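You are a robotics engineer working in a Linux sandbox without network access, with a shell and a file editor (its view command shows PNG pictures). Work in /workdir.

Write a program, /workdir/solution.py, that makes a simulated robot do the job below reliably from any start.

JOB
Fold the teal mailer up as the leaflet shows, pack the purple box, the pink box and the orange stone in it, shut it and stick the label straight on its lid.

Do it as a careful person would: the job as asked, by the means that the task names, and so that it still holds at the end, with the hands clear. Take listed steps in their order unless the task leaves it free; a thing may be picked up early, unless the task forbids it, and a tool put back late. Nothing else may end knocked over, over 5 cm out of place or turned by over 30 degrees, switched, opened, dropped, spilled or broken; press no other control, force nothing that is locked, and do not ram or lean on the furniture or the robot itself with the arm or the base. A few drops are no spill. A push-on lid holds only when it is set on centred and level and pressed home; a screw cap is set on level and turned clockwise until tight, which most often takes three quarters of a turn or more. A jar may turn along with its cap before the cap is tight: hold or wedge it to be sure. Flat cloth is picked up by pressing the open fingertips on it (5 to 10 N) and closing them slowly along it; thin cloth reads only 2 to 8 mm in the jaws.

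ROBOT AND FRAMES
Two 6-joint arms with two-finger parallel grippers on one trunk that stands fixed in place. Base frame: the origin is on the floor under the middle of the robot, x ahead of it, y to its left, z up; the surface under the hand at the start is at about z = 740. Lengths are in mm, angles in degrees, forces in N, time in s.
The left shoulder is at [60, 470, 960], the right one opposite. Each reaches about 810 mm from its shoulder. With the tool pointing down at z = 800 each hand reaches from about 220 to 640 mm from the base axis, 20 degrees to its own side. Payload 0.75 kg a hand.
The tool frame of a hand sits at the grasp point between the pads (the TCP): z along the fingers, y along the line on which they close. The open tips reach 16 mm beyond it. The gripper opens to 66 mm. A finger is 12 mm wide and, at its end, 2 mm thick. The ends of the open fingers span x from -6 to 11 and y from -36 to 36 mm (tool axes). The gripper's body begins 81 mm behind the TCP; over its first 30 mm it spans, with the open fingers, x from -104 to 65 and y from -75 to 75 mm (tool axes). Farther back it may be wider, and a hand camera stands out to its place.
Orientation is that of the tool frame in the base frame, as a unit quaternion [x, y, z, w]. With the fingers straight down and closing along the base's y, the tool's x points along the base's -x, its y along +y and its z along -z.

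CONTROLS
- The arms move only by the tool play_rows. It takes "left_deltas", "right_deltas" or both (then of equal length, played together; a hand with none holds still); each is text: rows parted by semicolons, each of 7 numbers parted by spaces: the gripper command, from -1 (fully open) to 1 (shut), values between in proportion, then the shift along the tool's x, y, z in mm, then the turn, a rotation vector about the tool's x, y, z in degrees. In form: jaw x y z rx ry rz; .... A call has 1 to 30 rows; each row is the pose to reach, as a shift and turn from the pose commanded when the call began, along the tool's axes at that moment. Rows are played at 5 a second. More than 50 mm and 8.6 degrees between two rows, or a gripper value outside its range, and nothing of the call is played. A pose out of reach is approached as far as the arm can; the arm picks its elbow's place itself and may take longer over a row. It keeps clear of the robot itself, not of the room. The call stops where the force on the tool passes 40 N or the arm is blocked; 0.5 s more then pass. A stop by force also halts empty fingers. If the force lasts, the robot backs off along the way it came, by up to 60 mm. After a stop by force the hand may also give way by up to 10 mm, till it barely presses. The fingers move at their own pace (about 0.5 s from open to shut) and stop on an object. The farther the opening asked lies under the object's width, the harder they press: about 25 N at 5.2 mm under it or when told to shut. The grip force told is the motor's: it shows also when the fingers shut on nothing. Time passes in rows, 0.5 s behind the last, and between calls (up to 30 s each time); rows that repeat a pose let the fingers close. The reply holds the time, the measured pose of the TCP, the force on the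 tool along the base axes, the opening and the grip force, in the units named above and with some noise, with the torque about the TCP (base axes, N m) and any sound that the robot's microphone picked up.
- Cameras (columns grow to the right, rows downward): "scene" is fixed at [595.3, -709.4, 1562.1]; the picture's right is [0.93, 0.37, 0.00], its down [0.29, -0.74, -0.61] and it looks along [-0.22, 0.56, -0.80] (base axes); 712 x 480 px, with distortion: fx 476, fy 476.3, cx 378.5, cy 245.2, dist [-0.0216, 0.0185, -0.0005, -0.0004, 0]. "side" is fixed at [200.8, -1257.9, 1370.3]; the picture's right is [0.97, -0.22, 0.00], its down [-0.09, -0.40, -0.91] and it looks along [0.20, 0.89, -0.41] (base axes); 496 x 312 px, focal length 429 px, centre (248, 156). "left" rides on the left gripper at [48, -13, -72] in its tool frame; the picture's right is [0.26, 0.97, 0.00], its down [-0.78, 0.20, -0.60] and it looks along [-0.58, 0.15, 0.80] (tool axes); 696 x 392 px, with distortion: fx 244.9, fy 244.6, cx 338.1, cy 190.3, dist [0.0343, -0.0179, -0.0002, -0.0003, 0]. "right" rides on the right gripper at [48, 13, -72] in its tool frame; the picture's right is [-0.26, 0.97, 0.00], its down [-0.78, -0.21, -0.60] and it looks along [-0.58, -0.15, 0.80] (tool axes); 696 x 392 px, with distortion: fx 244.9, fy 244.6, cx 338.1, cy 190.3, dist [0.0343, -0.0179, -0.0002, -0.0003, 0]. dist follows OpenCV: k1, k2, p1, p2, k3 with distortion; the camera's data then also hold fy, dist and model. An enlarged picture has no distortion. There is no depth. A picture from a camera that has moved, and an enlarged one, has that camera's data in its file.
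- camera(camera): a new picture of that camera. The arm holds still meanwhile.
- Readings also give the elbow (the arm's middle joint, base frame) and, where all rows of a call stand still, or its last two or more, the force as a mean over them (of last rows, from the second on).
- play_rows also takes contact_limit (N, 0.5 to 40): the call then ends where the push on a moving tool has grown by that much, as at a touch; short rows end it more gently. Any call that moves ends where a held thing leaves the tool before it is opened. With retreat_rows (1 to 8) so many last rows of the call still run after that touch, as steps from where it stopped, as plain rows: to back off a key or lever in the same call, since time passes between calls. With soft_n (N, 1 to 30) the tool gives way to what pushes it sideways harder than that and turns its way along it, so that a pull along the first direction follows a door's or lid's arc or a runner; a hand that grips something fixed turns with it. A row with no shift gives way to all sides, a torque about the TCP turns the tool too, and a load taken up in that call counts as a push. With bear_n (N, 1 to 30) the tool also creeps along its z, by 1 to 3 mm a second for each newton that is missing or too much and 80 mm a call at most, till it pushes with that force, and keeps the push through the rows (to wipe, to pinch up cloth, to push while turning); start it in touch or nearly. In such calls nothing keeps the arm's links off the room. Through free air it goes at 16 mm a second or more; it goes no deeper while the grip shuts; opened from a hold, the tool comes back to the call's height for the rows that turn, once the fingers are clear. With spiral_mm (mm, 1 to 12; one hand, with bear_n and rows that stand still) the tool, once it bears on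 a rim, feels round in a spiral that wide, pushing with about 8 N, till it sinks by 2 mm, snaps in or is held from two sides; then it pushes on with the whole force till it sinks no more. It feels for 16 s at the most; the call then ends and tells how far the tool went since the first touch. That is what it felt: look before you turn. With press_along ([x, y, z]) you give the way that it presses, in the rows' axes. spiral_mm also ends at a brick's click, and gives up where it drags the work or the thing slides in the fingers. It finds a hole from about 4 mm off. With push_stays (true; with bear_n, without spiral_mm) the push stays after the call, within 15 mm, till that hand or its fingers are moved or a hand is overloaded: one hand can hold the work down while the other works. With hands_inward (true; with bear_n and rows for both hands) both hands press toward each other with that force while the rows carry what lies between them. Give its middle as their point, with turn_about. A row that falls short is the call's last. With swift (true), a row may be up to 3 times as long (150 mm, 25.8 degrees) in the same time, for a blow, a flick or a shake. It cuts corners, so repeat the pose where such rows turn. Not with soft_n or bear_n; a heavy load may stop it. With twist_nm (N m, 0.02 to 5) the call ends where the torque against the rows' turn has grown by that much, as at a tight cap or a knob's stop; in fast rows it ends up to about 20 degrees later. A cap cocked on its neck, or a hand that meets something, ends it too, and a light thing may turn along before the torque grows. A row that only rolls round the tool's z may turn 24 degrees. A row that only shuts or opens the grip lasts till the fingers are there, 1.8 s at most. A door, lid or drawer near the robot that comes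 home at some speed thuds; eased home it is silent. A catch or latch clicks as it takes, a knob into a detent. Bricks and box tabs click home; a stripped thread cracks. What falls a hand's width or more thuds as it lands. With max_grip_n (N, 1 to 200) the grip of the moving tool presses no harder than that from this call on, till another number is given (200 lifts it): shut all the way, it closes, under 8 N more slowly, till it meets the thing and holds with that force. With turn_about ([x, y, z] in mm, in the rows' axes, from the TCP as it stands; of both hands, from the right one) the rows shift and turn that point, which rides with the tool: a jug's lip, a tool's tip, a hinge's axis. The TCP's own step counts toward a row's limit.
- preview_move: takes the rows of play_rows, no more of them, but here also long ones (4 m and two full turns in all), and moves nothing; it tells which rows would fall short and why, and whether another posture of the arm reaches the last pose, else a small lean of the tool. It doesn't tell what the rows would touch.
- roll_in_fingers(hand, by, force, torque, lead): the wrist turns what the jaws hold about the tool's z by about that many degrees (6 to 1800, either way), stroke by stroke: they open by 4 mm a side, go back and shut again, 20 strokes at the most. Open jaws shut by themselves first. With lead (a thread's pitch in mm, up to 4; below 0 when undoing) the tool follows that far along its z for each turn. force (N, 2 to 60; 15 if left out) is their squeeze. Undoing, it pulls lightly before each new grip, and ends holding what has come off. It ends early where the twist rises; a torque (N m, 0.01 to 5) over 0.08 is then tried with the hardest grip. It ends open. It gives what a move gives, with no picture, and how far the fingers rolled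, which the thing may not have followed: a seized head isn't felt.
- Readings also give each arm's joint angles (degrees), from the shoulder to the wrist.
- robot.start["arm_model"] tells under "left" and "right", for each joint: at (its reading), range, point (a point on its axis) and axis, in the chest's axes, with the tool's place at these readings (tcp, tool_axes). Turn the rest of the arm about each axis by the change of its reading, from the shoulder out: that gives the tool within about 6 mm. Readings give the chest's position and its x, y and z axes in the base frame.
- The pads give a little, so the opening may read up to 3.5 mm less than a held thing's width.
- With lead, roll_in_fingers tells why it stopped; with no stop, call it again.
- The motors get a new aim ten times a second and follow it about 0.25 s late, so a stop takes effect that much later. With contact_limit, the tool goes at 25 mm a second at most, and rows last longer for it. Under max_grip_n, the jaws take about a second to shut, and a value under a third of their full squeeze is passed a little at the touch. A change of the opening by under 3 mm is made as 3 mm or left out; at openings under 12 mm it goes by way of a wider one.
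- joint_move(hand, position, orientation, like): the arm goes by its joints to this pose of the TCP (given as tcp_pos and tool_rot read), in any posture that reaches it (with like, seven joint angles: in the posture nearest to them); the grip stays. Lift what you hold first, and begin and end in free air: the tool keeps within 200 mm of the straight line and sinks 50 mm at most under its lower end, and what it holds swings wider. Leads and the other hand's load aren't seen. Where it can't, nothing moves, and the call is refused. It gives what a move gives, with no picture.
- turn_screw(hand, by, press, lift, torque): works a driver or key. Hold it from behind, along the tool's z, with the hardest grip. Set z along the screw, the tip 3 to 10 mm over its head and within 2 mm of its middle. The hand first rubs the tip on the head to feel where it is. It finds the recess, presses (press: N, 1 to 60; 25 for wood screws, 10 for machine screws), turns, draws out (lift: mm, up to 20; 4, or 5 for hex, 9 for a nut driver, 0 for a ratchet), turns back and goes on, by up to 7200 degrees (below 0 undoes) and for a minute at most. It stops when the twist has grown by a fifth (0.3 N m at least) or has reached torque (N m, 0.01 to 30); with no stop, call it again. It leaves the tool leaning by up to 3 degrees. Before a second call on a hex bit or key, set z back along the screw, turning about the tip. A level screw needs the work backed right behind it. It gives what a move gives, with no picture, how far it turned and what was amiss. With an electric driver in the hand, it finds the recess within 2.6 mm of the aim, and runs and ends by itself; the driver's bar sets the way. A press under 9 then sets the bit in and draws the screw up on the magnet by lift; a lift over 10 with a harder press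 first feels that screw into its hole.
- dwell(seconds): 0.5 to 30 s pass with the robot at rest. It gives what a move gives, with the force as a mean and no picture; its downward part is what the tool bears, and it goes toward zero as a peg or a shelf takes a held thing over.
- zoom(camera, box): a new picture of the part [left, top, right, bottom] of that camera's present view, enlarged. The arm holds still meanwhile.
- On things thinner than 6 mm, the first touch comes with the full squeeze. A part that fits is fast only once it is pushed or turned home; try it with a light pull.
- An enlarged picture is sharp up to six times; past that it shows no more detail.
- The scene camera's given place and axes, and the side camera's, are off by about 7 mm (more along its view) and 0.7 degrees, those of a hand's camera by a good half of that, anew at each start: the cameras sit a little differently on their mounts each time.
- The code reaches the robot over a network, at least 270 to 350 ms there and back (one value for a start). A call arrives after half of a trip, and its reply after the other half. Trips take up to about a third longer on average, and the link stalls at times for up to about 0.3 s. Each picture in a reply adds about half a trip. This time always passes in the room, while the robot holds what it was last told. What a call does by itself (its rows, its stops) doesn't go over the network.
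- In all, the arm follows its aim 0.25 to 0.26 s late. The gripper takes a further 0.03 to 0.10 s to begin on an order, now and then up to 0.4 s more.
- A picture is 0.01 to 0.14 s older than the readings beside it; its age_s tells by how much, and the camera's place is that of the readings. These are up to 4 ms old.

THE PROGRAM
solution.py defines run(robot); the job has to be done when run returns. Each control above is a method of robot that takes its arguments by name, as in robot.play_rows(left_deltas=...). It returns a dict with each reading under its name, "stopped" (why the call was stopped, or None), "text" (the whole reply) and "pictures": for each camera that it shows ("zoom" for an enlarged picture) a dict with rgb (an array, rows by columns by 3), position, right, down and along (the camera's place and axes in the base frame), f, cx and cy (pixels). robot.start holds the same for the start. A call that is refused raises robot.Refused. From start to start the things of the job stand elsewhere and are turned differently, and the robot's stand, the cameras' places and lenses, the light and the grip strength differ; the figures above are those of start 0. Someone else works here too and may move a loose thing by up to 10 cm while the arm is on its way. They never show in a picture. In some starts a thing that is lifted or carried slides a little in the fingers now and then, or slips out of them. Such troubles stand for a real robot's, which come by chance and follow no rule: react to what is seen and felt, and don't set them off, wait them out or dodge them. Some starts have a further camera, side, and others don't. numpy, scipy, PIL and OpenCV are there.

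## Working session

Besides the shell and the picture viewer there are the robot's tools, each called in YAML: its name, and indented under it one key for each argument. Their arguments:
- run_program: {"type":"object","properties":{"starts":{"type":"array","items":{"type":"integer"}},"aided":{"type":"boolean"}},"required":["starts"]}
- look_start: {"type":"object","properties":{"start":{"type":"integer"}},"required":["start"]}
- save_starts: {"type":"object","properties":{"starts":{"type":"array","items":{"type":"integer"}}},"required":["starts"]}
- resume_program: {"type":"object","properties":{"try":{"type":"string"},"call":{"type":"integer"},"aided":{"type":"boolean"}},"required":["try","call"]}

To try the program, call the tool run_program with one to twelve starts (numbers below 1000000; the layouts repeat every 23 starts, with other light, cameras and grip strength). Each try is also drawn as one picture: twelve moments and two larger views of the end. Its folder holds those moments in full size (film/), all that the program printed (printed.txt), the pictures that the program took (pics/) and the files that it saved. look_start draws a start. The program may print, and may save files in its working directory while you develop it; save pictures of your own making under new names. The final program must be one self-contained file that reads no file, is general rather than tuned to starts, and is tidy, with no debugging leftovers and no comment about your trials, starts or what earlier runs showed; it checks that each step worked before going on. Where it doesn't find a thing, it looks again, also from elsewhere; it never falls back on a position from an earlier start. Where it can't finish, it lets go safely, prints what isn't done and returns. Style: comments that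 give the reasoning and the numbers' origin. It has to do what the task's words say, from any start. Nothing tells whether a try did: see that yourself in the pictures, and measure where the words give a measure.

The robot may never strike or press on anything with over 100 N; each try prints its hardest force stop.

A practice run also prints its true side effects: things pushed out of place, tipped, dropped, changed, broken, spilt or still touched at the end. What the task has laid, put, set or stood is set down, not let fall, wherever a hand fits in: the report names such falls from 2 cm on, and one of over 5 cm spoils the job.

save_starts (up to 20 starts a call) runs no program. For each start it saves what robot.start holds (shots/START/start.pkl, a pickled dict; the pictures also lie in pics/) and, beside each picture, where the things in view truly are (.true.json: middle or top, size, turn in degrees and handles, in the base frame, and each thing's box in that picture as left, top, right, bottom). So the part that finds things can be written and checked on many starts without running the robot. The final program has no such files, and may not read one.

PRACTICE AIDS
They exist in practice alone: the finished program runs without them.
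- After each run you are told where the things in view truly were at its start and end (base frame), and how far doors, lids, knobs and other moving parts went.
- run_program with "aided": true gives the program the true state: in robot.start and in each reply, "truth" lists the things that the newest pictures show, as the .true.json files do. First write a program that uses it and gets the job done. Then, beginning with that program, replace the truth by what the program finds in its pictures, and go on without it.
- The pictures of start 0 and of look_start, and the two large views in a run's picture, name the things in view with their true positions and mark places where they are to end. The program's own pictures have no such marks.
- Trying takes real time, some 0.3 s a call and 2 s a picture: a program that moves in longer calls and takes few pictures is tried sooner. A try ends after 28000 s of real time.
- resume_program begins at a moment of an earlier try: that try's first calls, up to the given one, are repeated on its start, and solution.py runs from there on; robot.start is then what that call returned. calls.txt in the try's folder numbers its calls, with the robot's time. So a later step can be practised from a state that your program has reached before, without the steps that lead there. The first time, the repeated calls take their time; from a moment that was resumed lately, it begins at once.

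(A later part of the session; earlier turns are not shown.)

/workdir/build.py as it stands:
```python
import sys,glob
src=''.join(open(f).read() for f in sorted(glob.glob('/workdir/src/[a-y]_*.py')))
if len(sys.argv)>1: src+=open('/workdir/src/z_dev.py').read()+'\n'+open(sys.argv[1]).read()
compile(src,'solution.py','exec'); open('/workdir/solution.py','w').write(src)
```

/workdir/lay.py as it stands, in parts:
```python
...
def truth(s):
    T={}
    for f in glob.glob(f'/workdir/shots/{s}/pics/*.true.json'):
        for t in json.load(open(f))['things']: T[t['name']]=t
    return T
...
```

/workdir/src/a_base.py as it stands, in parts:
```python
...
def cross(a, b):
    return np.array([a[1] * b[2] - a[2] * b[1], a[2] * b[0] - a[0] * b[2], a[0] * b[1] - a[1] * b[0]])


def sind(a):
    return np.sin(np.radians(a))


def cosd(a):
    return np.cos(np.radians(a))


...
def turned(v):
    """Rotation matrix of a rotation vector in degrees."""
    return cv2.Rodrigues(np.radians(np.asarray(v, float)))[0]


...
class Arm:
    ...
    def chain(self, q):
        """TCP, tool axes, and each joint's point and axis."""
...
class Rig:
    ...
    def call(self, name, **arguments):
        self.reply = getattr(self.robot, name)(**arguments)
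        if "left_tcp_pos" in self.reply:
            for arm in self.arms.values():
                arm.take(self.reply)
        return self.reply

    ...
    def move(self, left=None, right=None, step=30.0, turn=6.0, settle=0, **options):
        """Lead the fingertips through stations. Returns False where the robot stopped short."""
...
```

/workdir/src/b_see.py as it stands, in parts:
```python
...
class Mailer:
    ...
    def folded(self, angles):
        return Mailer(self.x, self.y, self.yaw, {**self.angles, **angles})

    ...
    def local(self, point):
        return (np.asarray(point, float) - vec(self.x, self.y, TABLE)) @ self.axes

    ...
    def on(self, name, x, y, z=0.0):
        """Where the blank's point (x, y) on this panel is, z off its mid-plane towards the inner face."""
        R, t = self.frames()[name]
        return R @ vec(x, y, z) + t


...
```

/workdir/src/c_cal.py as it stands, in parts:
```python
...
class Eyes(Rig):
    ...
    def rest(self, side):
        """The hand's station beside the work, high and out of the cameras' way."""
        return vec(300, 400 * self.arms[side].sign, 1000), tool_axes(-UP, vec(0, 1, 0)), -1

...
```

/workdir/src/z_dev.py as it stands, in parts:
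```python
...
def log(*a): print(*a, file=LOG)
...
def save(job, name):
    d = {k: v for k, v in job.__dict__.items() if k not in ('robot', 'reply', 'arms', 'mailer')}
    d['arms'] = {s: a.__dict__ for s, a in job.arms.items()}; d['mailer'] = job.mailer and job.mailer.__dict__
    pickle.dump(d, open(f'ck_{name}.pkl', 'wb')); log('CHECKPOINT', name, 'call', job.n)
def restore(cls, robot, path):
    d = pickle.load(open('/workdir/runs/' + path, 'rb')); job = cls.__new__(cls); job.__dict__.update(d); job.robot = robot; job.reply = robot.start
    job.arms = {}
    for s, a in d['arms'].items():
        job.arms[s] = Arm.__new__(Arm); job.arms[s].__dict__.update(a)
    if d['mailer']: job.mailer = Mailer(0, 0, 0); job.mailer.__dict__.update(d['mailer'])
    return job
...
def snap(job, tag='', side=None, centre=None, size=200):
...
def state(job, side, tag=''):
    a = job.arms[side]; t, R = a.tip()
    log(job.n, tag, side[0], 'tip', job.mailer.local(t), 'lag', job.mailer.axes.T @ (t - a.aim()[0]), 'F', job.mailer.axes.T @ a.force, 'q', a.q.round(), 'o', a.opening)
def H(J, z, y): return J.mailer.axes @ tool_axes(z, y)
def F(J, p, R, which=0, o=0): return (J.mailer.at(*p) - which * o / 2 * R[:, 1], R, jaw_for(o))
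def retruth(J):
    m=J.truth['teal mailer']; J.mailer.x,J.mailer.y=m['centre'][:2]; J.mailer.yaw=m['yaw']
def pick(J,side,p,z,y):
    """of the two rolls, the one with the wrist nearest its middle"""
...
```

View /workdir/m.png

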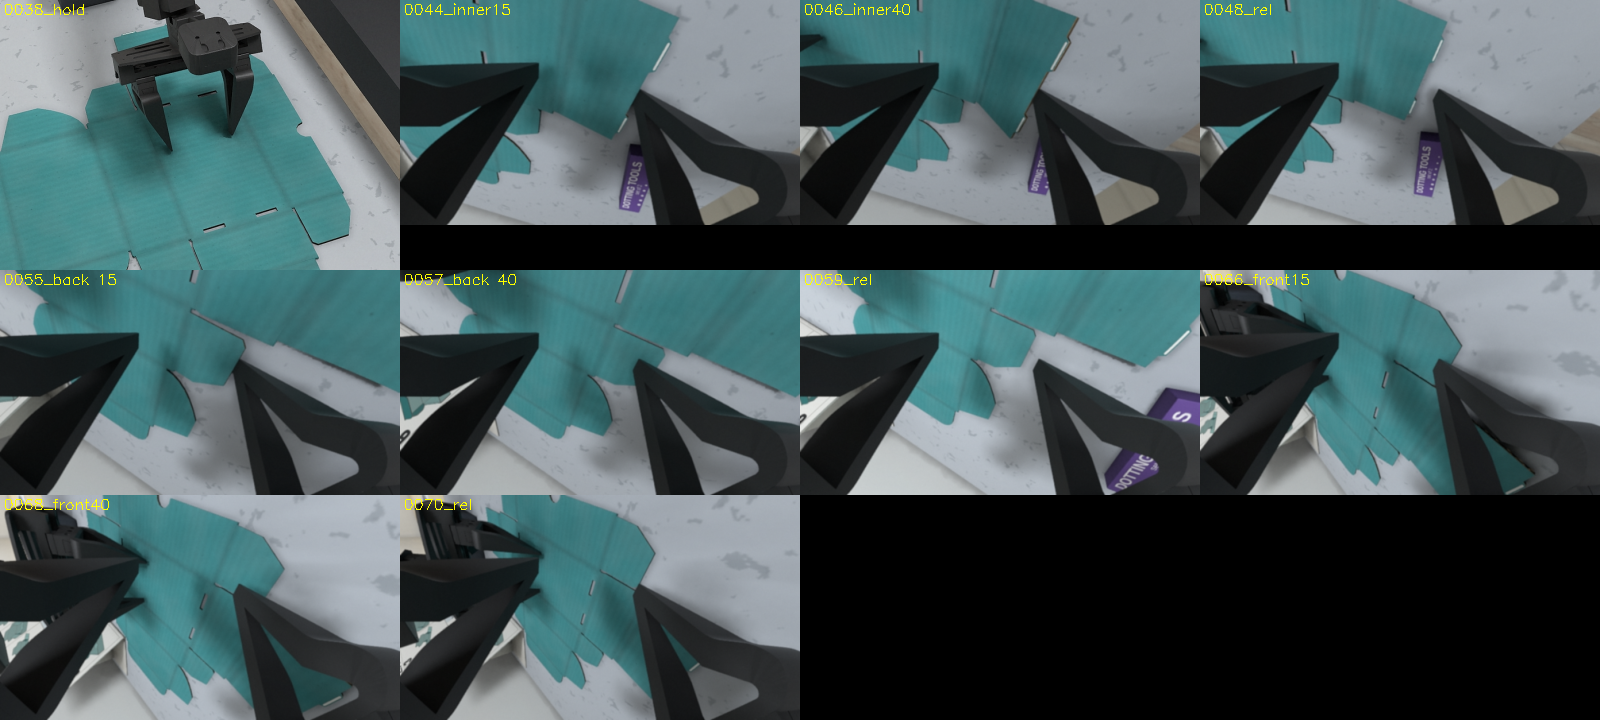

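```bash
cd /workdir && cat > x.py <<'E'
def run(robot):
    J=restore(Eyes,robot,'015_start22/ck_lifted.pkl'); retruth(J)
    def RR(l): return H(J,[sind(l),0,-cosd(l)],[-1,0,0])
    R=RR(10)
    def S(x,z,R=R,o=66): return F(J,(x,0,z),R,1,o)
    def P(t,x,o=0,R=R,op=66):
        p=J.mailer.local(J.mailer.folded({'outer L':o,'top L':t/2,'inner L':t/2}).on('inner L',-x,0,-1.5)); return S(p[0],max(p[2]-2,1),R,op)
    J.move(left=[S(-226,80),S(-226,3)],settle=1)
    J.move(left=[S(-211,2)],step=4,free=False)
    path=lambda a,b:[P(t,np.interp(t,[0,45,80],[210,210,203]),R=RR(np.interp(t,[30,70],[10,25]))) for t in np.linspace(a,b,int(abs(b-a)/7)+2)]
    J.move(left=path(10,90),free=False); state(J,'left'); snap(J,'pk90','left')
    J.move(left=[S(-225,30,RR(25))]); snap(J,'rel90','left')
    J.move(left=path(40,180),free=False); state(J,'left'); snap(J,'pk180','left')
    J.move(left=path(180,70)); snap(J,'rel180','left')
    save(J,'hem')
    R=RR(0)
    J.move(left=[F(J,(-157,0,75),R,0,66),F(J,(-157,0,42),R,0,40)],settle=1); snap(J,'around','left')
    J.move(left=[F(J,(-157,0,42),R,0,0)]*4,max_grip_n=8,free=False); state(J,'left'); snap(J,'pinch','left')
    def Q(o): return F(J,(-93.3-58*cosd(o)-5*cosd(o),0,58*sind(o)+42),R,0,0)
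    for peak in (45,90):
        J.move(left=[Q(o) for o in np.arange(5,peak+1,8)]+[Q(peak)],free=False); state(J,'left'); snap(J,f'o{peak}','left')
        if peak==45: J.move(left=[Q(o) for o in np.arange(45,0,-8)],free=False)
    J.move(left=[Q(90)[:2]+(-1,)]*3+[F(J,(-110,0,150),R,0,66)]); snap(J,'orel','left'); snap(J,'orel')
    save(J,'outer')
E
python3 build.py x.py
```

```text
(no output)
```

resume_program:
  try: "runs/015_start22"
  call: 71
  aided: true

```text
start 22: the program ran to its end; ended at 160 s after 23 calls; force stops 0; side effects: parcel is still touched; picture: runs/016_start22/film.png
truly, at the start (base frame, mm): teal mailer middle [352.0, -22.0, 741.0], turned -92.0 degrees; purple box middle [481.0, 242.0, 748.0], turned -166.0 degrees; teal mailer inside top [356.0, -22.0, 743.0], turned -92.0 degrees; pink box middle [259.0, -388.0, 748.0], turned -93.0 degrees; orange stone middle [404.0, -512.0, 749.0], turned -100.0 degrees; label middle [342.0, -363.0, 815.0], turned -90.0 degrees; label feeder middle [379.0, -364.0, 777.0], turned -90.0 degrees; teal mailer right inner wall middle [347.0, -209.0, 741.0], turned to 0.0 degrees (shut 90.0, open 0.0); teal mailer front wall middle [271.0, -20.0, 741.0], turned to -0.0 degrees (shut 90.0, open 0.0); teal mailer right wall top middle [348.0, -177.0, 741.0], turned to 0.0 degrees (shut 90.0, open 0.0); teal mailer left front ear middle [275.0, 93.0, 741.0], turned to -0.0 degrees (shut 90.0, open 0.0); teal mailer left outer wall middle [355.0, 100.0, 741.0], turned to -0.0 degrees (shut 90.0, open 0.0); teal mailer right outer wall middle [349.0, -145.0, 741.0], turned to -0.0 degrees (shut 90.0, open 0.0); teal mailer left wall top middle [356.0, 133.0, 741.0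], turned to 0.0 degrees (shut 90.0, open 0.0); teal mailer right front ear middle [269.0, -133.0, 741.0], turned to -0.0 degrees (shut 90.0, open 0.0); teal mailer back wall middle [434.0, -24.0, 741.0], turned to -0.0 degrees (shut 90.0, open 0.0)
truly, at the end (base frame, mm): teal mailer middle [363.0, -28.0, 741.0], turned -96.0 degrees; purple box middle [481.0, 242.0, 748.0], turned -166.0 degrees; teal mailer inside top [367.0, -29.0, 743.0], turned -96.0 degrees; pink box middle [259.0, -388.0, 748.0], turned -93.0 degrees; orange stone middle [404.0, -512.0, 749.0], turned -100.0 degrees; label middle [342.0, -363.0, 815.0], turned -90.0 degrees; teal mailer back wall middle [444.0, -37.0, 741.0], turned to -0.0 degrees (shut 90.0, open 0.0); teal mailer front wall middle [282.0, -20.0, 742.0], turned to 0.0 degrees (shut 90.0, open 0.0); teal mailer left inner wall middle [377.0, 112.0, 812.0], turned to 41.6 degrees (shut 90.0, open 0.0); teal mailer right outer wall middle [350.0, -150.0, 742.0], turned to 0.1 degrees (shut 90.0, open 0.0); teal mailer right back ear middle [431.0, -149.0, 742.0], turned to 0.1 degrees (shut 90.0, open 0.0); teal mailer left wall top middle [377.0, 111.0, 781.0], turned to 11.2 degrees (shut 90.0, open 0.0); teal mailer right front ear middle [272.0, -132.0, 742.0], turned to 0.1 degrees (shut 90.0, open 0.0); teal mailer left outer wall middle [375.0, 87.0, 760.0], turned to 39.7 degrees (shut 90.0, open 0.0); teal mailer right wall top middle [347.0, -182.0, 742.0], turned to -0.0 degrees (shut 90.0, open 0.0); teal mailer left back ear middle [454.0, 76.0, 742.0], turned to 0.1 degrees (shut 90.0, open 0.0)
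truly, parts that move: teal mailer right inner wall turns from 90 (shut) to 0 (open) degrees: 0 at the start, 0 to 0 on the way, 0 at the end; teal mailer front wall turns from 90 (shut) to 0 (open) degrees: -0 at the start, -0 to -0 on the way, 0 at the end; teal mailer right wall top turns from 90 (shut) to 0 (open) degrees: 0 at the start, 0 to 0 on the way, -0 at the end; teal mailer left front ear turns from 90 (shut) to 0 (open) degrees: -0 at the start, -0 to 0.1 on the way, 0.1 at the end; teal mailer left outer wall turns from 90 (shut) to 0 (open) degrees: -0 at the start, -0 to 82.7 on the way, 39.7 at the end; teal mailer right outer wall turns from 90 (shut) to 0 (open) degrees: -0 at the start, -0 to 0.1 on the way, 0.1 at the end; teal mailer left wall top turns from 90 (shut) to 0 (open) degrees: 0 at the start, 0 to 26.3 on the way, 11.2 at the end; teal mailer right front ear turns from 90 (shut) to 0 (open) degrees: -0 at the start, -0 to 0.1 on the way, 0.1 at the end
```

```bash
cd /workdir && ./L 4 400
```

```text
/workdir/runs/016_start22
75  l tip [-131.5    4.3   61.7] lag [-3.8  4.3 -1.4] F [-5.2 -3.5  1.3] q [ 41.  27. 105.  34.  36.  15.] o 66.0
76 pk90 T: [358.0, -24.0, 741.0] -94.0 0 {'Linner': 13, 'Lwall top': 26, 'Louter': 24}
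78 rel90 T: [358.0, -24.0, 741.0] -94.0 0 {'Linner': 3, 'Lwall top': 11, 'Louter': 8}
79  l tip [-77.7   2.7  23.7] lag [-1.   2.7  1.9] F [-5.  -4.   3.7] q [46. 37. 96. 35. 33. 19.] o 66.0
80 pk180 T: [361.0, -29.0, 741.0] -96.0 0 {'Linner': 154, 'Lwall top': 25, 'Louter': 3}
82 rel180 T: [361.0, -29.0, 741.0] -96.0 0 {'Linner': 84, 'Lwall top': 12, 'Louter': 5}
CHECKPOINT hem call 82
84 around T: [361.0, -29.0, 741.0] -96.0 0 {'Linner': 84, 'Lwall top': 12, 'Louter': 5}
85  l tip [-156.4   -2.    40.1] lag [ 0.6 -2.  -1.9] F [1.1 0.4 1.1] q [48. 34. 94.  1. 52. 45.] o 2.4
86 pinch T: [361.0, -28.0, 741.0] -95.0 0 {'Linner': 76, 'Lwall top': 9, 'Louter': 5}
87  l tip [-137.6   -3.5   80.4] lag [ 0.3 -3.5 -2.6] F [-3.9 -4.2 -3. ] q [50. 32. 88.  1. 60. 47.] o 2.4
88 o45 T: [361.0, -27.0, 742.0] -95.0 0 {'Linner': 38, 'Lwall top': 8, 'Louter': 45}
90  l tip [-97.   -1.1  98.5] lag [-3.6 -1.1 -1.5] F [-7.2 -5.8  0.3] q [53. 36. 76.  1. 68. 51.] o 2.8
91 o90 T: [363.0, -28.0, 741.0] -96.0 0 {'Linner': 4, 'Lwall top': 7, 'Louter': 83}
93 orel T: [363.0, -28.0, 741.0] -96.0 0 {'Linner': 42, 'Lwall top': 11, 'Louter': 40}
94 orel T: [363.0, -28.0, 741.0] -96.0 0 {'Linner': 42, 'Lwall top': 11, 'Louter': 40}
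CHECKPOINT outer call 94
```

View /workdir/m.png

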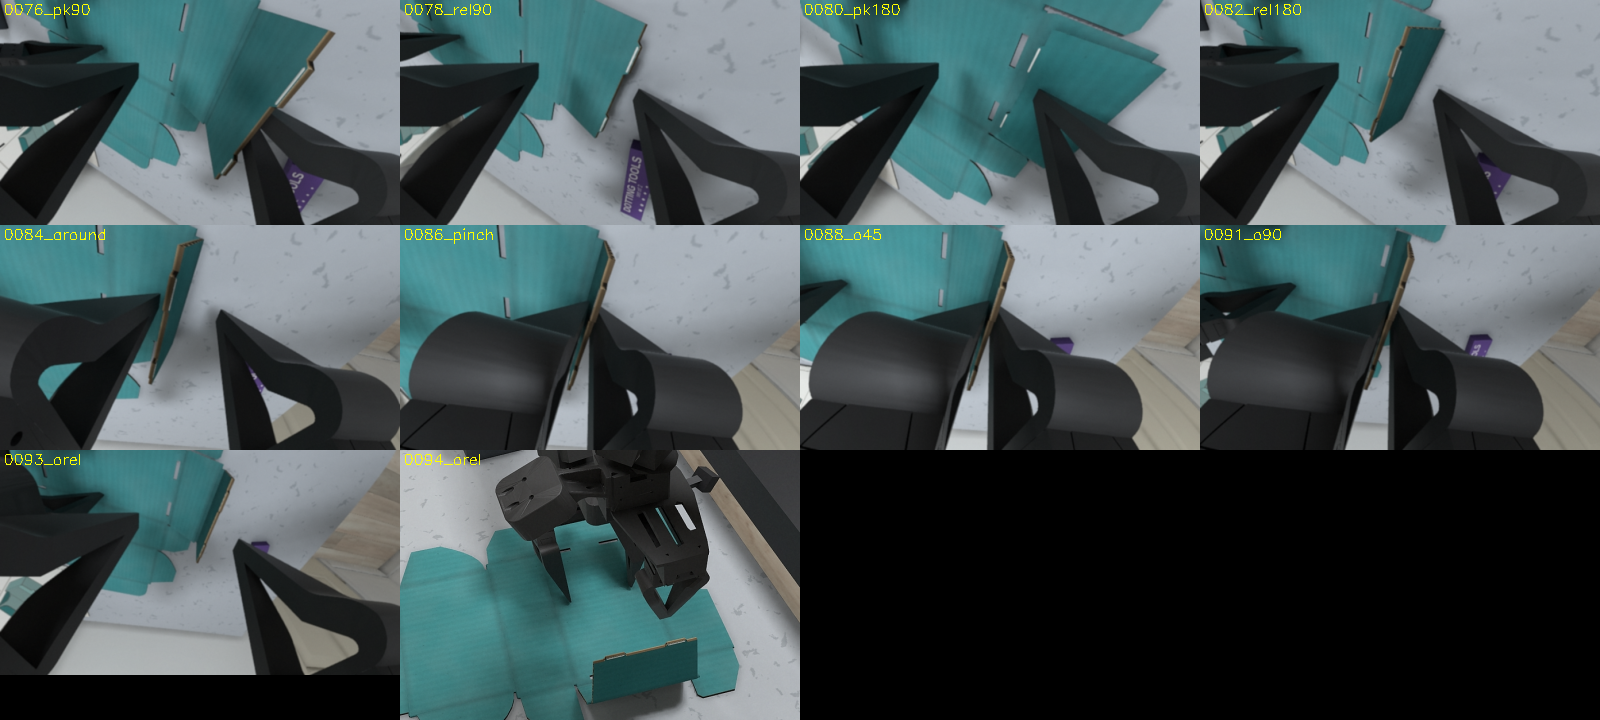

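```bash
cd /workdir && cat > x.py <<'E'
def run(robot):
    J=restore(Eyes,robot,'008_start22/ck_cal.pkl')
    RH=pick(J,'right',(10,0,0),[-.5,0,-1],[0,1,0])
    J.move(right=[F(J,(20,0,100),RH,0,66),F(J,(20,0,15),RH,0,66)],settle=1)
    J.move(right=[F(J,(20,0,1),RH,0,66)],free=False); state(J,'right'); snap(J,'hold'); retruth(J)
    def RR(l): return H(J,[sind(l),0,-cosd(l)],[-1,0,0])
    Y=-75
    def S(x,z,R=RR(8),o=66): return F(J,(x,Y,z),R,1,o)
    def P(t):
        r=np.interp(t,[0,45,75],[42.5,43,38]); return S(-90-r*cosd(t)-1.5*sind(t),max(1,1.5+r*sind(t)-2*cosd(t)),RR(np.interp(t,[30,70],[8,12])),np.interp(t,[30,70],[66,40]))
    path=lambda a,b:[P(t) for t in np.linspace(a,b,int(abs(b-a)/7)+2)]
    J.move(left=[S(-148,80),S(-148,9)],settle=1)
    J.move(left=[S(-148,0.5)],free=False); J.move(left=[S(-132.5,0.8)],step=4,free=False); state(J,'left')
    J.move(left=path(0,90),free=False); state(J,'left'); snap(J,'pk90','left'); retruth(J)
    away=S(-135,35,RR(12),66)
    J.move(left=[away]); snap(J,'rel90','left')
    J.move(left=path(50,90),free=False); J.call('dwell',seconds=30); snap(J,'held','left')
    J.move(left=[away]); snap(J,'relheld','left')
    for k in range(3):
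        # inner finger pushes it back
        J.move(left=[S(-160,30,RR(0),40),S(-165,18,RR(0),40)],free=False); snap(J,'back','left')
        J.move(left=[S(-150,18,RR(12),66)]); snap(J,'relback','left')
        J.move(left=path(35,90),free=False); snap(J,'pk','left')
        J.move(left=[away]); snap(J,'rel','left')
    J.move(left=path(50,185),free=False); state(J,'left'); snap(J,'max','left')
    J.move(left=path(185,60)); snap(J,'relmax','left')
    save(J,'ear')
E
python3 build.py x.py
```

```text
(no output)
```

resume_program:
  try: "runs/008_start22"
  call: 34
  aided: true

```text
start 22: the program ran to its end; ended at 164 s after 45 calls; force stops 0; side effects: parcel is still touched; picture: runs/017_start22/film.png
truly, at the start (base frame, mm): teal mailer middle [352.0, -22.0, 741.0], turned -92.0 degrees; purple box middle [481.0, 242.0, 748.0], turned -166.0 degrees; teal mailer inside top [356.0, -22.0, 743.0], turned -92.0 degrees; pink box middle [259.0, -388.0, 748.0], turned -93.0 degrees; orange stone middle [404.0, -512.0, 749.0], turned -100.0 degrees; label middle [342.0, -363.0, 815.0], turned -90.0 degrees; label feeder middle [379.0, -364.0, 777.0], turned -90.0 degrees; teal mailer right inner wall middle [347.0, -209.0, 741.0], turned to 0.0 degrees (shut 90.0, open 0.0); teal mailer front wall middle [271.0, -20.0, 741.0], turned to -0.0 degrees (shut 90.0, open 0.0); teal mailer right wall top middle [348.0, -177.0, 741.0], turned to 0.0 degrees (shut 90.0, open 0.0); teal mailer left front ear middle [275.0, 93.0, 741.0], turned to -0.0 degrees (shut 90.0, open 0.0); teal mailer left outer wall middle [355.0, 100.0, 741.0], turned to -0.0 degrees (shut 90.0, open 0.0); teal mailer right outer wall middle [349.0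, -145.0, 741.0], turned to -0.0 degrees (shut 90.0, open 0.0); teal mailer left wall top middle [356.0, 133.0, 741.0], turned to 0.0 degrees (shut 90.0, open 0.0); teal mailer right front ear middle [269.0, -133.0, 741.0], turned to -0.0 degrees (shut 90.0, open 0.0); teal mailer back wall middle [434.0, -24.0, 741.0], turned to -0.0 degrees (shut 90.0, open 0.0)
truly, at the end (base frame, mm): teal mailer middle [356.0, -20.0, 741.0], turned -91.0 degrees; purple box middle [481.0, 242.0, 748.0], turned -166.0 degrees; teal mailer inside top [360.0, -20.0, 743.0], turned -91.0 degrees; pink box middle [259.0, -388.0, 748.0], turned -93.0 degrees; orange stone middle [404.0, -512.0, 749.0], turned -100.0 degrees; label middle [342.0, -363.0, 815.0], turned -90.0 degrees; teal mailer left front ear middle [278.0, 94.0, 743.0], turned to 4.1 degrees (shut 90.0, open 0.0); teal mailer back wall middle [438.0, -22.0, 741.0], turned to -0.0 degrees (shut 90.0, open 0.0); teal mailer front wall middle [275.0, -19.0, 741.0], turned to 0.0 degrees (shut 90.0, open 0.0); teal mailer left outer wall middle [358.0, 102.0, 742.0], turned to 0.0 degrees (shut 90.0, open 0.0); teal mailer right outer wall middle [354.0, -143.0, 742.0], turned to 0.0 degrees (shut 90.0, open 0.0); teal mailer left wall top middle [359.0, 135.0, 742.0], turned to -0.0 degrees (shut 90.0, open 0.0); teal mailer right back ear middle [434.0, -134.0, 742.0], turned to 0.0 degrees (shut 90.0, open 0.0); teal mailer right front ear middle [274.0, -131.0, 742.0], turned to 0.0 degrees (shut 90.0, open 0.0); teal mailer left inner wall middle [360.0, 167.0, 742.0], turned to -0.0 degrees (shut 90.0, open 0.0); teal mailer right wall top middle [353.0, -175.0, 742.0], turned to -0.0 degrees (shut 90.0, open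 0.0)
truly, parts that move: teal mailer right inner wall turns from 90 (shut) to 0 (open) degrees: 0 at the start, 0 to 0 on the way, 0 at the end; teal mailer front wall turns from 90 (shut) to 0 (open) degrees: -0 at the start, -0 to -0 on the way, 0 at the end; teal mailer right wall top turns from 90 (shut) to 0 (open) degrees: 0 at the start, 0 to 0 on the way, -0 at the end; teal mailer left front ear turns from 90 (shut) to 0 (open) degrees: -0 at the start, -0 to 4.1 on the way, 4.1 at the end; teal mailer left outer wall turns from 90 (shut) to 0 (open) degrees: -0 at the start, -0 to 0.1 on the way, 0 at the end; teal mailer right outer wall turns from 90 (shut) to 0 (open) degrees: -0 at the start, -0 to -0 on the way, 0 at the end; teal mailer left wall top turns from 90 (shut) to 0 (open) degrees: 0 at the start, 0 to 0 on the way, -0 at the end; teal mailer right front ear turns from 90 (shut) to 0 (open) degrees: -0 at the start, -0 to -0 on the way, 0 at the end
```

```bash
cd /workdir && ./L 4 400
```

```text
/workdir/runs/017_start22
37  r tip [17.8  4.5  7.2] lag [-2.2  4.5  6.2] F [ 5.9 -4.2 10.3] q [ 49.  39.  97.  37.  27. -71.] o 66.0
38 hold T: [353.0, -20.0, 741.0] -92.0 0 {}
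42  l tip [-107.3  -71.2    5.3] lag [-7.4  3.9 -0. ] F [-12.4  -5.8   8. ] q [ 57.  34. 103.   8.  37.  52.] o 66.0
43  l tip [-71.  -74.7  43.7] lag [1.  0.3 0. ] F [-4.5 -2.7  1.2] q [59. 31. 99. 11. 40. 51.] o 40.2
44 pk90 T: [356.0, -21.0, 741.0] -91.0 0 {'Lfront ear': 4}
46 rel90 T: [356.0, -21.0, 741.0] -91.0 0 {'Lfront ear': 4}
49 held T: [356.0, -20.0, 741.0] -91.0 0 {'Lfront ear': 4}
51 relheld T: [356.0, -20.0, 741.0] -91.0 0 {'Lfront ear': 4}
53 back T: [356.0, -20.0, 741.0] -91.0 0 {'Lfront ear': 4}
55 relback T: [356.0, -20.0, 741.0] -91.0 0 {'Lfront ear': 4}
57 pk T: [356.0, -20.0, 741.0] -91.0 0 {'Lfront ear': 4}
59 rel T: [356.0, -20.0, 741.0] -91.0 0 {'Lfront ear': 4}
61 back T: [356.0, -20.0, 741.0] -91.0 0 {'Lfront ear': 4}
63 relback T: [356.0, -20.0, 741.0] -91.0 0 {'Lfront ear': 4}
65 pk T: [356.0, -20.0, 741.0] -91.0 0 {'Lfront ear': 4}
67 rel T: [356.0, -20.0, 741.0] -91.0 0 {'Lfront ear': 4}
69 back T: [356.0, -20.0, 741.0] -91.0 0 {'Lfront ear': 4}
71 relback T: [356.0, -20.0, 741.0] -91.0 0 {'Lfront ear': 4}
73 pk T: [356.0, -20.0, 741.0] -91.0 0 {'Lfront ear': 4}
75 rel T: [356.0, -20.0, 741.0] -91.0 0 {'Lfront ear': 4}
76  l tip [-32.6 -74.5   8.3] lag [-0.1  0.5  3.1] F [-7.  -3.5  5.9] q [62. 40. 89. 10. 40. 56.] o 40.8
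77 max T: [356.0, -20.0, 741.0] -91.0 0 {'Lfront ear': 4}
79 relmax T: [356.0, -20.0, 741.0] -91.0 0 {'Lfront ear': 4}
CHECKPOINT ear call 79
```

```bash
cd /workdir && cat > x.py <<'E'
def run(robot):
    J=restore(Eyes,robot,'008_start22/ck_cal.pkl')
    RH=pick(J,'right',(10,0,0),[-.5,0,-1],[0,1,0])
    J.move(right=[F(J,(20,0,100),RH,0,66),F(J,(20,0,15),RH,0,66)],settle=1)
    J.move(right=[F(J,(20,0,1),RH,0,66)],free=False); state(J,'right'); snap(J,'hold')
    for name,Y,edge,crease,lean,g in (('back ear L',75,139.5,90,8,2),('front ear L',-75,139.5,90,8,3),('inner L',0,215.2,155,8,3)):
        retruth(J)
        R=H(J,[sind(lean),0,-cosd(lean)],[-1,0,0]); r=edge-crease
        def S(x,z,j=-1): return F(J,(x,Y,z),R,1,66)[:2]+(j,)
        try:
            J.move(left=[S(-edge-6,90),S(-edge-6,9)],settle=1)
            J.move(left=[S(-edge-6,0)],free=False); state(J,'left',name)
            J.move(left=[S(-edge-6,0,1)],free=False,max_grip_n=g); state(J,'left'); log(J.reply['left_gripper_force'])
            for a,b in ((0,15),(15,45)):
                J.move(left=[S(-edge-6+0.5*r*(1-cosd(t)),r*sind(t),1) for t in np.arange(a+5,b+1,5)],free=False); state(J,'left',b); snap(J,name[:5]+str(b),'left')
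            J.move(left=[F(J,(-crease-5,Y,r-10),R,0,0)],step=5,free=False); state(J,'left'); snap(J,'pinch','left')
            J.move(left=[F(J,(-crease-10,Y,r-10),R,0,66)]*2+[F(J,(-crease-10,Y,90),R,0,66)]); snap(J,'rel','left')
        except GiveUp as e: log(e)
    save(J,'lifted')
E
python3 build.py x.py
```

```text
(no output)
```

resume_program:
  try: "runs/008_start22"
  call: 34
  aided: true

```text
start 22: the program ran to its end; ended at 137 s after 40 calls; force stops 0; side effects: parcel is still touched; picture: runs/018_start22/film.png
truly, at the start (base frame, mm): teal mailer middle [352.0, -22.0, 741.0], turned -92.0 degrees; purple box middle [481.0, 242.0, 748.0], turned -166.0 degrees; teal mailer inside top [356.0, -22.0, 743.0], turned -92.0 degrees; pink box middle [259.0, -388.0, 748.0], turned -93.0 degrees; orange stone middle [404.0, -512.0, 749.0], turned -100.0 degrees; label middle [342.0, -363.0, 815.0], turned -90.0 degrees; label feeder middle [379.0, -364.0, 777.0], turned -90.0 degrees; teal mailer right inner wall middle [347.0, -209.0, 741.0], turned to 0.0 degrees (shut 90.0, open 0.0); teal mailer front wall middle [271.0, -20.0, 741.0], turned to -0.0 degrees (shut 90.0, open 0.0); teal mailer right wall top middle [348.0, -177.0, 741.0], turned to 0.0 degrees (shut 90.0, open 0.0); teal mailer left front ear middle [275.0, 93.0, 741.0], turned to -0.0 degrees (shut 90.0, open 0.0); teal mailer left outer wall middle [355.0, 100.0, 741.0], turned to -0.0 degrees (shut 90.0, open 0.0); teal mailer right outer wall middle [349.0, -145.0, 741.0], turned to -0.0 degrees (shut 90.0, open 0.0); teal mailer left wall top middle [356.0, 133.0, 741.0], turned to 0.0 degrees (shut 90.0, open 0.0); teal mailer right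 front ear middle [269.0, -133.0, 741.0], turned to -0.0 degrees (shut 90.0, open 0.0); teal mailer back wall middle [434.0, -24.0, 741.0], turned to -0.0 degrees (shut 90.0, open 0.0)
truly, at the end (base frame, mm): teal mailer middle [358.0, -26.0, 741.0], turned -93.0 degrees; purple box middle [481.0, 242.0, 748.0], turned -166.0 degrees; teal mailer inside top [362.0, -27.0, 743.0], turned -93.0 degrees; pink box middle [259.0, -388.0, 748.0], turned -93.0 degrees; orange stone middle [404.0, -512.0, 749.0], turned -100.0 degrees; label middle [342.0, -363.0, 815.0], turned -90.0 degrees; teal mailer back wall middle [439.0, -31.0, 742.0], turned to 0.0 degrees (shut 90.0, open 0.0); teal mailer front wall middle [277.0, -21.0, 742.0], turned to 0.0 degrees (shut 90.0, open 0.0); teal mailer left inner wall middle [369.0, 159.0, 751.0], turned to 8.6 degrees (shut 90.0, open 0.0); teal mailer left wall top middle [367.0, 128.0, 742.0], turned to 8.3 degrees (shut 90.0, open 0.0); teal mailer right outer wall middle [350.0, -149.0, 742.0], turned to 0.0 degrees (shut 90.0, open 0.0); teal mailer left outer wall middle [365.0, 96.0, 742.0], turned to 0.4 degrees (shut 90.0, open 0.0); teal mailer right back ear middle [431.0, -144.0, 742.0], turned to 0.0 degrees (shut 90.0, open 0.0); teal mailer right front ear middle [271.0, -134.0, 742.0], turned to 0.0 degrees (shut 90.0, open 0.0); teal mailer right wall top middle [348.0, -181.0, 742.0], turned to 0.0 degrees (shut 90.0, open 0.0); teal mailer left front ear middle [285.0, 91.0, 742.0], turned to 0.0 degrees (shut 90.0, open 0.0)
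truly, parts that move: teal mailer right inner wall turns from 90 (shut) to 0 (open) degrees: 0 at the start, 0 to 0 on the way, 0 at the end; teal mailer front wall turns from 90 (shut) to 0 (open) degrees: -0 at the start, -0 to -0 on the way, 0 at the end; teal mailer right wall top turns from 90 (shut) to 0 (open) degrees: 0 at the start, 0 to 0 on the way, 0 at the end; teal mailer left front ear turns from 90 (shut) to 0 (open) degrees: -0 at the start, -0 to -0 on the way, 0 at the end; teal mailer left outer wall turns from 90 (shut) to 0 (open) degrees: -0 at the start, -0 to 9.6 on the way, 0.4 at the end; teal mailer right outer wall turns from 90 (shut) to 0 (open) degrees: -0 at the start, -0 to -0 on the way, 0 at the end; teal mailer left wall top turns from 90 (shut) to 0 (open) degrees: 0 at the start, 0 to 25.9 on the way, 8.3 at the end; teal mailer right front ear turns from 90 (shut) to 0 (open) degrees: -0 at the start, -0 to -0 on the way, 0 at the end
```

```bash
cd /workdir && ./L 4 400
```

```text
/workdir/runs/018_start22
37  r tip [17.1  4.1  7.2] lag [-2.9  4.1  6.2] F [ 6.1 -4.6 11.1] q [ 49.  39.  97.  38.  27. -71.] o 66.0
38 hold T: [353.0, -20.0, 741.0] -92.0 0 {}
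41 back ear L l tip [-111.8   73.4    4.5] lag [ 1.1 -1.6 -0.1] F [-1.8 -3.4  8.7] q [43. 47. 76.  9. 52. 38.] o 66.0
42  l tip [-114.    72.9    4. ] lag [-1.2 -2.1 -0.6] F [-4.6 -4.6 10.3] q [43. 47. 76.  9. 52. 38.] o 60.0
1.3
43 15 l tip [-110.4   73.9   16.5] lag [ 1.6 -1.1 -0.9] F [-0.4 -1.7 -2.3] q [43. 46. 75.  8. 54. 39.] o 43.4
44 back 15 T: [354.0, -19.0, 741.0] -92.0 0 {}
45 45 l tip [-105.7   74.5   36.2] lag [-0.1 -0.5 -3.4] F [-0.9  0.9 -2.4] q [44. 45. 73.  8. 57. 40.] o 0.0
46 back 45 T: [354.0, -19.0, 741.0] -92.0 0 {}
47  l tip [-94.6  75.6  38.6] lag [ 0.4  0.6 -0.9] F [-5.3 -5.3  1.6] q [45. 46. 70.  8. 58. 41.] o 0.0
48 pinch T: [354.0, -19.0, 741.0] -92.0 0 {}
50 rel T: [354.0, -19.0, 741.0] -92.0 0 {}
53 front ear L l tip [-112.5  -74.5    5.8] lag [0.3 0.5 1.2] F [1.3 0.5 3.2] q [ 57.  32. 106.   9.  35.  50.] o 66.0
54  l tip [-117.   -73.8    4.1] lag [-4.2  1.2 -0.4] F [-4.6 -1.1 12.2] q [ 56.  32. 106.   9.  35.  50.] o 55.2
2.6
55 15 l tip [-110.9  -73.5   19.7] lag [1.1 1.5 2.3] F [-0.1  0.6 -3.1] q [ 57.  30. 105.   8.  37.  51.] o 41.6
56 front15 T: [354.0, -19.0, 741.0] -92.0 0 {}
57 45 l tip [-105.2  -73.3   40.6] lag [0.4 1.7 1. ] F [-0.9 -0.4 -2.7] q [ 57.  28. 104.   8.  40.  52.] o 0.0
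58 front45 T: [354.0, -19.0, 741.0] -92.0 0 {}
59  l tip [-94.5 -74.3  40.8] lag [0.5 0.8 1.3] F [-4.5 -3.2  1.8] q [ 58.  30. 101.   7.  41.  53.] o 0.0
60 pinch T: [354.0, -19.0, 741.0] -92.0 0 {}
62 rel T: [354.0, -19.0, 741.0] -92.0 0 {}
65 inner L l tip [-185.4    1.4    5.7] lag [3.2 1.4 1.1] F [-2.1 -2.   2.6] q [ 42.  32. 107.  11.  36.  34.] o 66.0
66  l tip [-191.9    5.9    3.9] lag [-3.3  5.9 -0.7] F [-4.1 -0.5  1.2] q [ 41.  32. 107.  11.  36.  32.] o 40.8
2.3
67 15 l tip [-193.7    5.5   20.3] lag [-6.2  5.5  0.2] F [-4.3  1.6 -2. ] q [ 41.  29. 107.  10.  38.  34.] o 34.0
68 inner15 T: [356.0, -24.0, 741.0] -93.0 0 {'Linner': 4, 'Lwall top': 4, 'Louter': 4}
69 45 l tip [-188.5    6.4   47.6] lag [-8.8  6.4  0.4] F [-3.8 -0.3 -2.2] q [ 42.  27. 105.   9.  43.  36.] o 24.2
70 inner45 T: [356.0, -24.0, 741.0] -93.0 0 {'Linner': 12, 'Lwall top': 13, 'Louter': 10}
71  l tip [-174.5    9.3   50.6] lag [-14.5   9.4   0.4] F [-13.8  -5.5   9.8] q [ 43.  28. 102.   9.  45.  38.] o 25.0
72 pinch T: [358.0, -26.0, 741.0] -93.0 0 {'Linner': 28, 'Lwall top': 26}
74 rel T: [358.0, -26.0, 741.0] -93.0 0 {'Linner': 9, 'Lwall top': 8}
CHECKPOINT lifted call 74
```

```bash
cd /workdir && cat > x.py <<'E'
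def run(robot):
    J=restore(Eyes,robot,'008_start22/ck_cal.pkl')
    RH=pick(J,'right',(10,0,0),[-.5,0,-1],[0,1,0])
    J.move(right=[F(J,(20,0,100),RH,0,66),F(J,(20,0,15),RH,0,66)],settle=1)
    J.move(right=[F(J,(20,0,1),RH,0,66)],free=False); state(J,'right'); snap(J,'hold')
    def RR(l): return H(J,[sind(l),0,-cosd(l)],[-1,0,0])
    for name,Y,edge,crease,lean,g in (('back ear L',75,139.5,90,6,3),('front ear L',-75,139.5,90,6,4)):
        retruth(J)
        R=RR(lean); r=edge-crease
        def S(x,z,j=-1): return F(J,(x,Y,z),R,1,66)[:2]+(j,)
        J.move(left=[S(-edge-6,90),S(-edge-6,9)],settle=1)
        J.move(left=[S(-edge-6,0)],free=False); state(J,'left',name)
        J.move(left=[S(-edge+6,0)],free=False,step=4); state(J,'left',name)
        J.move(left=[S(-edge+6,0,1)],free=False,max_grip_n=g); state(J,'left'); log(J.reply['left_gripper_force'])
        for a,b in ((0,10),(10,20),(20,45)):
            J.move(left=[S(-edge+6+0.5*r*(1-cosd(t)),r*sind(t),1) for t in np.arange(a+5,b+1,5)],free=False); state(J,'left',b); snap(J,name[:5]+str(b),'left')
        J.move(left=[F(J,(-crease-5,Y,r-10),R,0,0)],step=5,free=False); state(J,'left'); snap(J,'pinch','left')
        J.move(left=[F(J,(-crease-10,Y,r-10),R,0,66)]*2); snap(J,'rel','left')
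        if Y>0: J.move(left=[F(J,(-crease-10,Y,90),R,0,66)])
    save(J,'lifted')
    if J.truth['left front ear']['now']<25: return
    retruth(J)
    def S(x,z,R=RR(8),o=66): return F(J,(x,Y,z),R,1,o)
    def P(t):
        r=38; return S(-90-r*cosd(t)-1.5*sind(t),max(1,1.5+r*sind(t)-2*cosd(t)),RR(12),40)
    path=lambda a,b:[P(t) for t in np.linspace(a,b,int(abs(b-a)/7)+2)]
    away=S(-140,22,RR(12),66)
    J.move(left=[away]+path(50,90),free=False,max_grip_n=200); snap(J,'pk90','left')
    J.move(left=[away]); snap(J,'rel90','left')
    J.move(left=path(50,90),free=False); J.call('dwell',seconds=30); snap(J,'held','left')
    J.move(left=[away]); snap(J,'relheld','left')
    for k in range(3):
        J.move(left=[S(-160,30,RR(0),40),S(-165,18,RR(0),40)],free=False); snap(J,'back','left')
        J.move(left=[S(-150,14,RR(12),66)]); snap(J,'relback','left')
        J.move(left=path(35,90),free=False); snap(J,'pk','left')
        J.move(left=[away]); snap(J,'rel','left')
    J.move(left=path(50,185),free=False); state(J,'left'); snap(J,'max','left')
    J.move(left=path(185,60)); snap(J,'relmax','left')
    save(J,'ear')
E
python3 build.py x.py
```

```text
(no output)
```

resume_program:
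  try: "runs/008_start22"
  call: 34
  aided: true

```text
start 22: the program ran to its end; ended at 202 s after 72 calls; force stops 0; side effects: parcel is still touched; picture: runs/019_start22/film.png
truly, at the start (base frame, mm): teal mailer middle [352.0, -22.0, 741.0], turned -92.0 degrees; purple box middle [481.0, 242.0, 748.0], turned -166.0 degrees; teal mailer inside top [356.0, -22.0, 743.0], turned -92.0 degrees; pink box middle [259.0, -388.0, 748.0], turned -93.0 degrees; orange stone middle [404.0, -512.0, 749.0], turned -100.0 degrees; label middle [342.0, -363.0, 815.0], turned -90.0 degrees; label feeder middle [379.0, -364.0, 777.0], turned -90.0 degrees; teal mailer right inner wall middle [347.0, -209.0, 741.0], turned to 0.0 degrees (shut 90.0, open 0.0); teal mailer front wall middle [271.0, -20.0, 741.0], turned to -0.0 degrees (shut 90.0, open 0.0); teal mailer right wall top middle [348.0, -177.0, 741.0], turned to 0.0 degrees (shut 90.0, open 0.0); teal mailer left front ear middle [275.0, 93.0, 741.0], turned to -0.0 degrees (shut 90.0, open 0.0); teal mailer left outer wall middle [355.0, 100.0, 741.0], turned to -0.0 degrees (shut 90.0, open 0.0); teal mailer right outer wall middle [349.0, -145.0, 741.0], turned to -0.0 degrees (shut 90.0, open 0.0); teal mailer left wall top middle [356.0, 133.0, 741.0], turned to 0.0 degrees (shut 90.0, open 0.0); teal mailer right front ear middle [269.0, -133.0, 741.0], turned to -0.0 degrees (shut 90.0, open 0.0); teal mailer back wall middle [434.0, -24.0, 741.0], turned to -0.0 degrees (shut 90.0, open 0.0)
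truly, at the end (base frame, mm): teal mailer middle [359.0, -23.0, 741.0], turned -94.0 degrees; purple box middle [481.0, 242.0, 748.0], turned -166.0 degrees; teal mailer inside top [363.0, -23.0, 743.0], turned -94.0 degrees; pink box middle [259.0, -388.0, 748.0], turned -93.0 degrees; orange stone middle [404.0, -512.0, 749.0], turned -100.0 degrees; label middle [342.0, -363.0, 815.0], turned -90.0 degrees; teal mailer left front ear middle [284.0, 70.0, 764.0], turned to 95.4 degrees (shut 90.0, open 0.0); teal mailer back wall middle [440.0, -28.0, 741.0], turned to -0.0 degrees (shut 90.0, open 0.0); teal mailer front wall middle [277.0, -18.0, 741.0], turned to 0.0 degrees (shut 90.0, open 0.0); teal mailer left outer wall middle [366.0, 99.0, 742.0], turned to 0.0 degrees (shut 90.0, open 0.0); teal mailer right outer wall middle [351.0, -145.0, 742.0], turned to 0.0 degrees (shut 90.0, open 0.0); teal mailer left wall top middle [368.0, 132.0, 742.0], turned to -0.0 degrees (shut 90.0, open 0.0); teal mailer right back ear middle [432.0, -140.0, 742.0], turned to 0.0 degrees (shut 90.0, open 0.0); teal mailer right front ear middle [272.0, -131.0, 742.0], turned to 0.0 degrees (shut 90.0, open 0.0); teal mailer left inner wall middle [370.0, 163.0, 742.0], turned to -0.0 degrees (shut 90.0, open 0.0); teal mailer right wall top middle [349.0, -177.0, 742.0], turned to -0.0 degrees (shut 90.0, open 0.0)
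truly, parts that move: teal mailer right inner wall turns from 90 (shut) to 0 (open) degrees: 0 at the start, 0 to 0 on the way, 0 at the end; teal mailer front wall turns from 90 (shut) to 0 (open) degrees: -0 at the start, -0 to -0 on the way, 0 at the end; teal mailer right wall top turns from 90 (shut) to 0 (open) degrees: 0 at the start, 0 to 0 on the way, -0 at the end; teal mailer left front ear turns from 90 (shut) to 0 (open) degrees: -0 at the start, -0 to 172 on the way, 95.4 at the end; teal mailer left outer wall turns from 90 (shut) to 0 (open) degrees: -0 at the start, -0 to -0 on the way, 0 at the end; teal mailer right outer wall turns from 90 (shut) to 0 (open) degrees: -0 at the start, -0 to -0 on the way, 0 at the end; teal mailer left wall top turns from 90 (shut) to 0 (open) degrees: 0 at the start, 0 to 0 on the way, -0 at the end; teal mailer right front ear turns from 90 (shut) to 0 (open) degrees: -0 at the start, -0 to -0 on the way, 0 at the end
```

```bash
cd /workdir && ./L 4 400
```

```text
/workdir/runs/019_start22
37  r tip [17.8  4.5  7.2] lag [-2.2  4.5  6.2] F [ 5.9 -4.2 10.3] q [ 49.  39.  97.  37.  27. -71.] o 66.0
38 hold T: [353.0, -20.0, 741.0] -92.0 0 {}
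41 back ear L l tip [-111.3   74.     3. ] lag [ 1.4 -1.  -0.4] F [-0.3 -1.3  8.7] q [44. 48. 73.  6. 54. 40.] o 66.0
42 back ear L l tip [-108.1   78.9    3.2] lag [-7.4  4.  -0.2] F [-11.1  -9.    7.4] q [44. 50. 70.  6. 56. 42.] o 66.0
43  l tip [-108.2   80.7    3. ] lag [-7.5  5.7 -0.5] F [-8.2 -4.6  4.1] q [44. 50. 70.  6. 56. 41.] o 62.8
2.7
44 10 l tip [-109.1   83.1    7.4] lag [-8.8  8.1 -4.7] F [-0.7  5.2 -3.4] q [44. 50. 70.  5. 57. 41.] o 56.8
45 back 10 T: [356.0, -22.0, 741.0] -94.0 0 {'Lback ear': 6}
46 20 l tip [-96.4  73.   17.8] lag [ 2.8 -2.  -2.5] F [-0.6 -0.6 -3.1] q [45. 48. 69.  6. 58. 42.] o 43.6
47 back 20 T: [357.0, -22.0, 741.0] -94.0 0 {}
48 45 l tip [-92.3  73.8  37.7] lag [ 1.1 -1.2 -0.7] F [-0.3 -0.  -2.2] q [46. 47. 68.  6. 60. 43.] o 0.0
49 back 45 T: [357.0, -22.0, 741.0] -94.0 0 {}
50  l tip [-95.4  73.8  35. ] lag [-0.4 -1.2 -4.5] F [ 6.2  6.9 -2.5] q [45. 47. 69.  6. 60. 42.] o 0.0
51 pinch T: [357.0, -22.0, 741.0] -94.0 0 {}
53 rel T: [357.0, -22.0, 741.0] -94.0 0 {}
57 front ear L l tip [-114.5  -76.8    3.7] lag [-1.8 -1.8  0.2] F [-3.3 -1.9  5.4] q [ 57.  34. 103.   7.  39.  50.] o 66.0
58 front ear L l tip [-107.1  -71.4    3.9] lag [-6.4  3.6  0.5] F [-11.4  -7.2   8. ] q [ 57.  35. 100.   6.  40.  52.] o 66.0
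59  l tip [-107.6  -71.3    3.6] lag [-6.9  3.7  0.2] F [-11.7  -5.6   7.6] q [ 57.  35. 100.   6.  41.  52.] o 64.4
4.2
60 10 l tip [-107.7  -71.6    7.8] lag [-7.4  3.5 -4.2] F [-5.2 -1.7 -3.4] q [ 57.  35. 100.   6.  41.  51.] o 64.2
61 front10 T: [357.0, -22.0, 741.0] -94.0 0 {'Lfront ear': 6}
62 20 l tip [-106.3  -71.8   17.7] lag [-7.1  3.3 -2.6] F [-4.9 -0.8 -3.3] q [ 57.  33. 100.   6.  42.  51.] o 64.0
63 front20 T: [357.0, -22.0, 741.0] -94.0 0 {'Lfront ear': 17}
64 45 l tip [-98.5 -71.6  39.9] lag [-5.1  3.4  1.5] F [-4.  -1.9 -0.1] q [58. 31. 99.  5. 45. 52.] o 51.4
65 front45 T: [357.0, -22.0, 741.0] -94.0 0 {'Lfront ear': 53}
66  l tip [-99.8 -71.8  43. ] lag [-4.8  3.2  3.5] F [-0.9 -0.1  3.2] q [58. 30. 99.  5. 45. 52.] o 38.8
67 pinch T: [357.0, -22.0, 741.0] -94.0 0 {'Lfront ear': 57}
69 rel T: [357.0, -22.0, 741.0] -94.0 0 {'Lfront ear': 28}
CHECKPOINT lifted call 69
71 pk90 T: [357.0, -22.0, 741.0] -94.0 0 {'Lfront ear': 28}
73 rel90 T: [357.0, -22.0, 741.0] -94.0 0 {'Lfront ear': 28}
76 held T: [357.0, -22.0, 741.0] -94.0 0 {'Lfront ear': 28}
78 relheld T: [357.0, -22.0, 741.0] -94.0 0 {'Lfront ear': 27}
80 back T: [358.0, -22.0, 741.0] -94.0 0 {'Lfront ear': 22}
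82 relback T: [358.0, -22.0, 741.0] -94.0 0 {'Lfront ear': 22}
84 pk T: [358.0, -23.0, 741.0] -94.0 0 {'Lfront ear': 88}
86 rel T: [358.0, -23.0, 741.0] -94.0 0 {'Lfront ear': 44}
88 back T: [358.0, -23.0, 741.0] -94.0 0 {'Lfront ear': 21}
90 relback T: [358.0, -23.0, 741.0] -94.0 0 {'Lfront ear': 33}
92 pk T: [358.0, -23.0, 741.0] -94.0 0 {'Lfront ear': 88}
94 rel T: [358.0, -23.0, 741.0] -94.0 0 {'Lfront ear': 46}
96 back T: [358.0, -23.0, 741.0] -94.0 0 {'Lfront ear': 23}
98 relback T: [358.0, -23.0, 741.0] -94.0 0 {'Lfront ear': 36}
100 pk T: [358.0, -23.0, 741.0] -94.0 0 {'Lfront ear': 88}
102 rel T: [358.0, -23.0, 741.0] -94.0 0 {'Lfront ear': 48}
103  l tip [-33.4 -73.1  13.5] lag [-0.9  1.9  8.3] F [-14.6  -8.5  20.3] q [61. 40. 89. 10. 41. 52.] o 41.4
104 max T: [358.0, -23.0, 741.0] -94.0 0 {'Lfront ear': 172}
106 relmax T: [359.0, -23.0, 741.0] -94.0 0 {'Lfront ear': 95}
CHECKPOINT ear call 106
```

```bash
cd /workdir && cat > x.py <<'E'
def run(robot):
    J=restore(Eyes,robot,'008_start22/ck_cal.pkl'); D=[]
    def rec(side):
        a=J.arms[side]; t,R,P,A=a.chain(a.q); M=np.array(J.reply[side+'_wrist_torque'])
        tau=np.cross(A,(t-P)/1000)@a.force+A@M
        D.append((side,a.q_command-a.q,tau))
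    for side,X in (('left',-20),('right',20)):
        s=J.arms[side].sign
        for z,y in (([.5*s,0,-1],[0,1,0]),([0,0,-1],[1,0,0])):
            R=pick(J,side,(X,-135,0),z,y); X0=-180*s; Y0=-85 if z[0] else 100
            J.move(**{side:[F(J,(X0,Y0,100),R,0,66),F(J,(X0,Y0,15),R,0,66)]}); rec(side)
            for dx,dy,dz,roll in ((0,0,-5,0),(8,0,-5,0),(-8,0,-5,0),(0,8,-6,0),(0,-8,-6,0),(0,0,-6,6),(0,0,-6,-6),(0,0,60,0)):
                J.move(**{side:[F(J,(X0+dx,Y0+dy,dz),R@turned([0,0,roll]),0,66)]},free=False); rec(side)
        J.move(**{side:[J.rest(side)]})
    pickle.dump(D,open('K.pkl','wb'))
E
python3 build.py x.py
```

```text
(no output)
```

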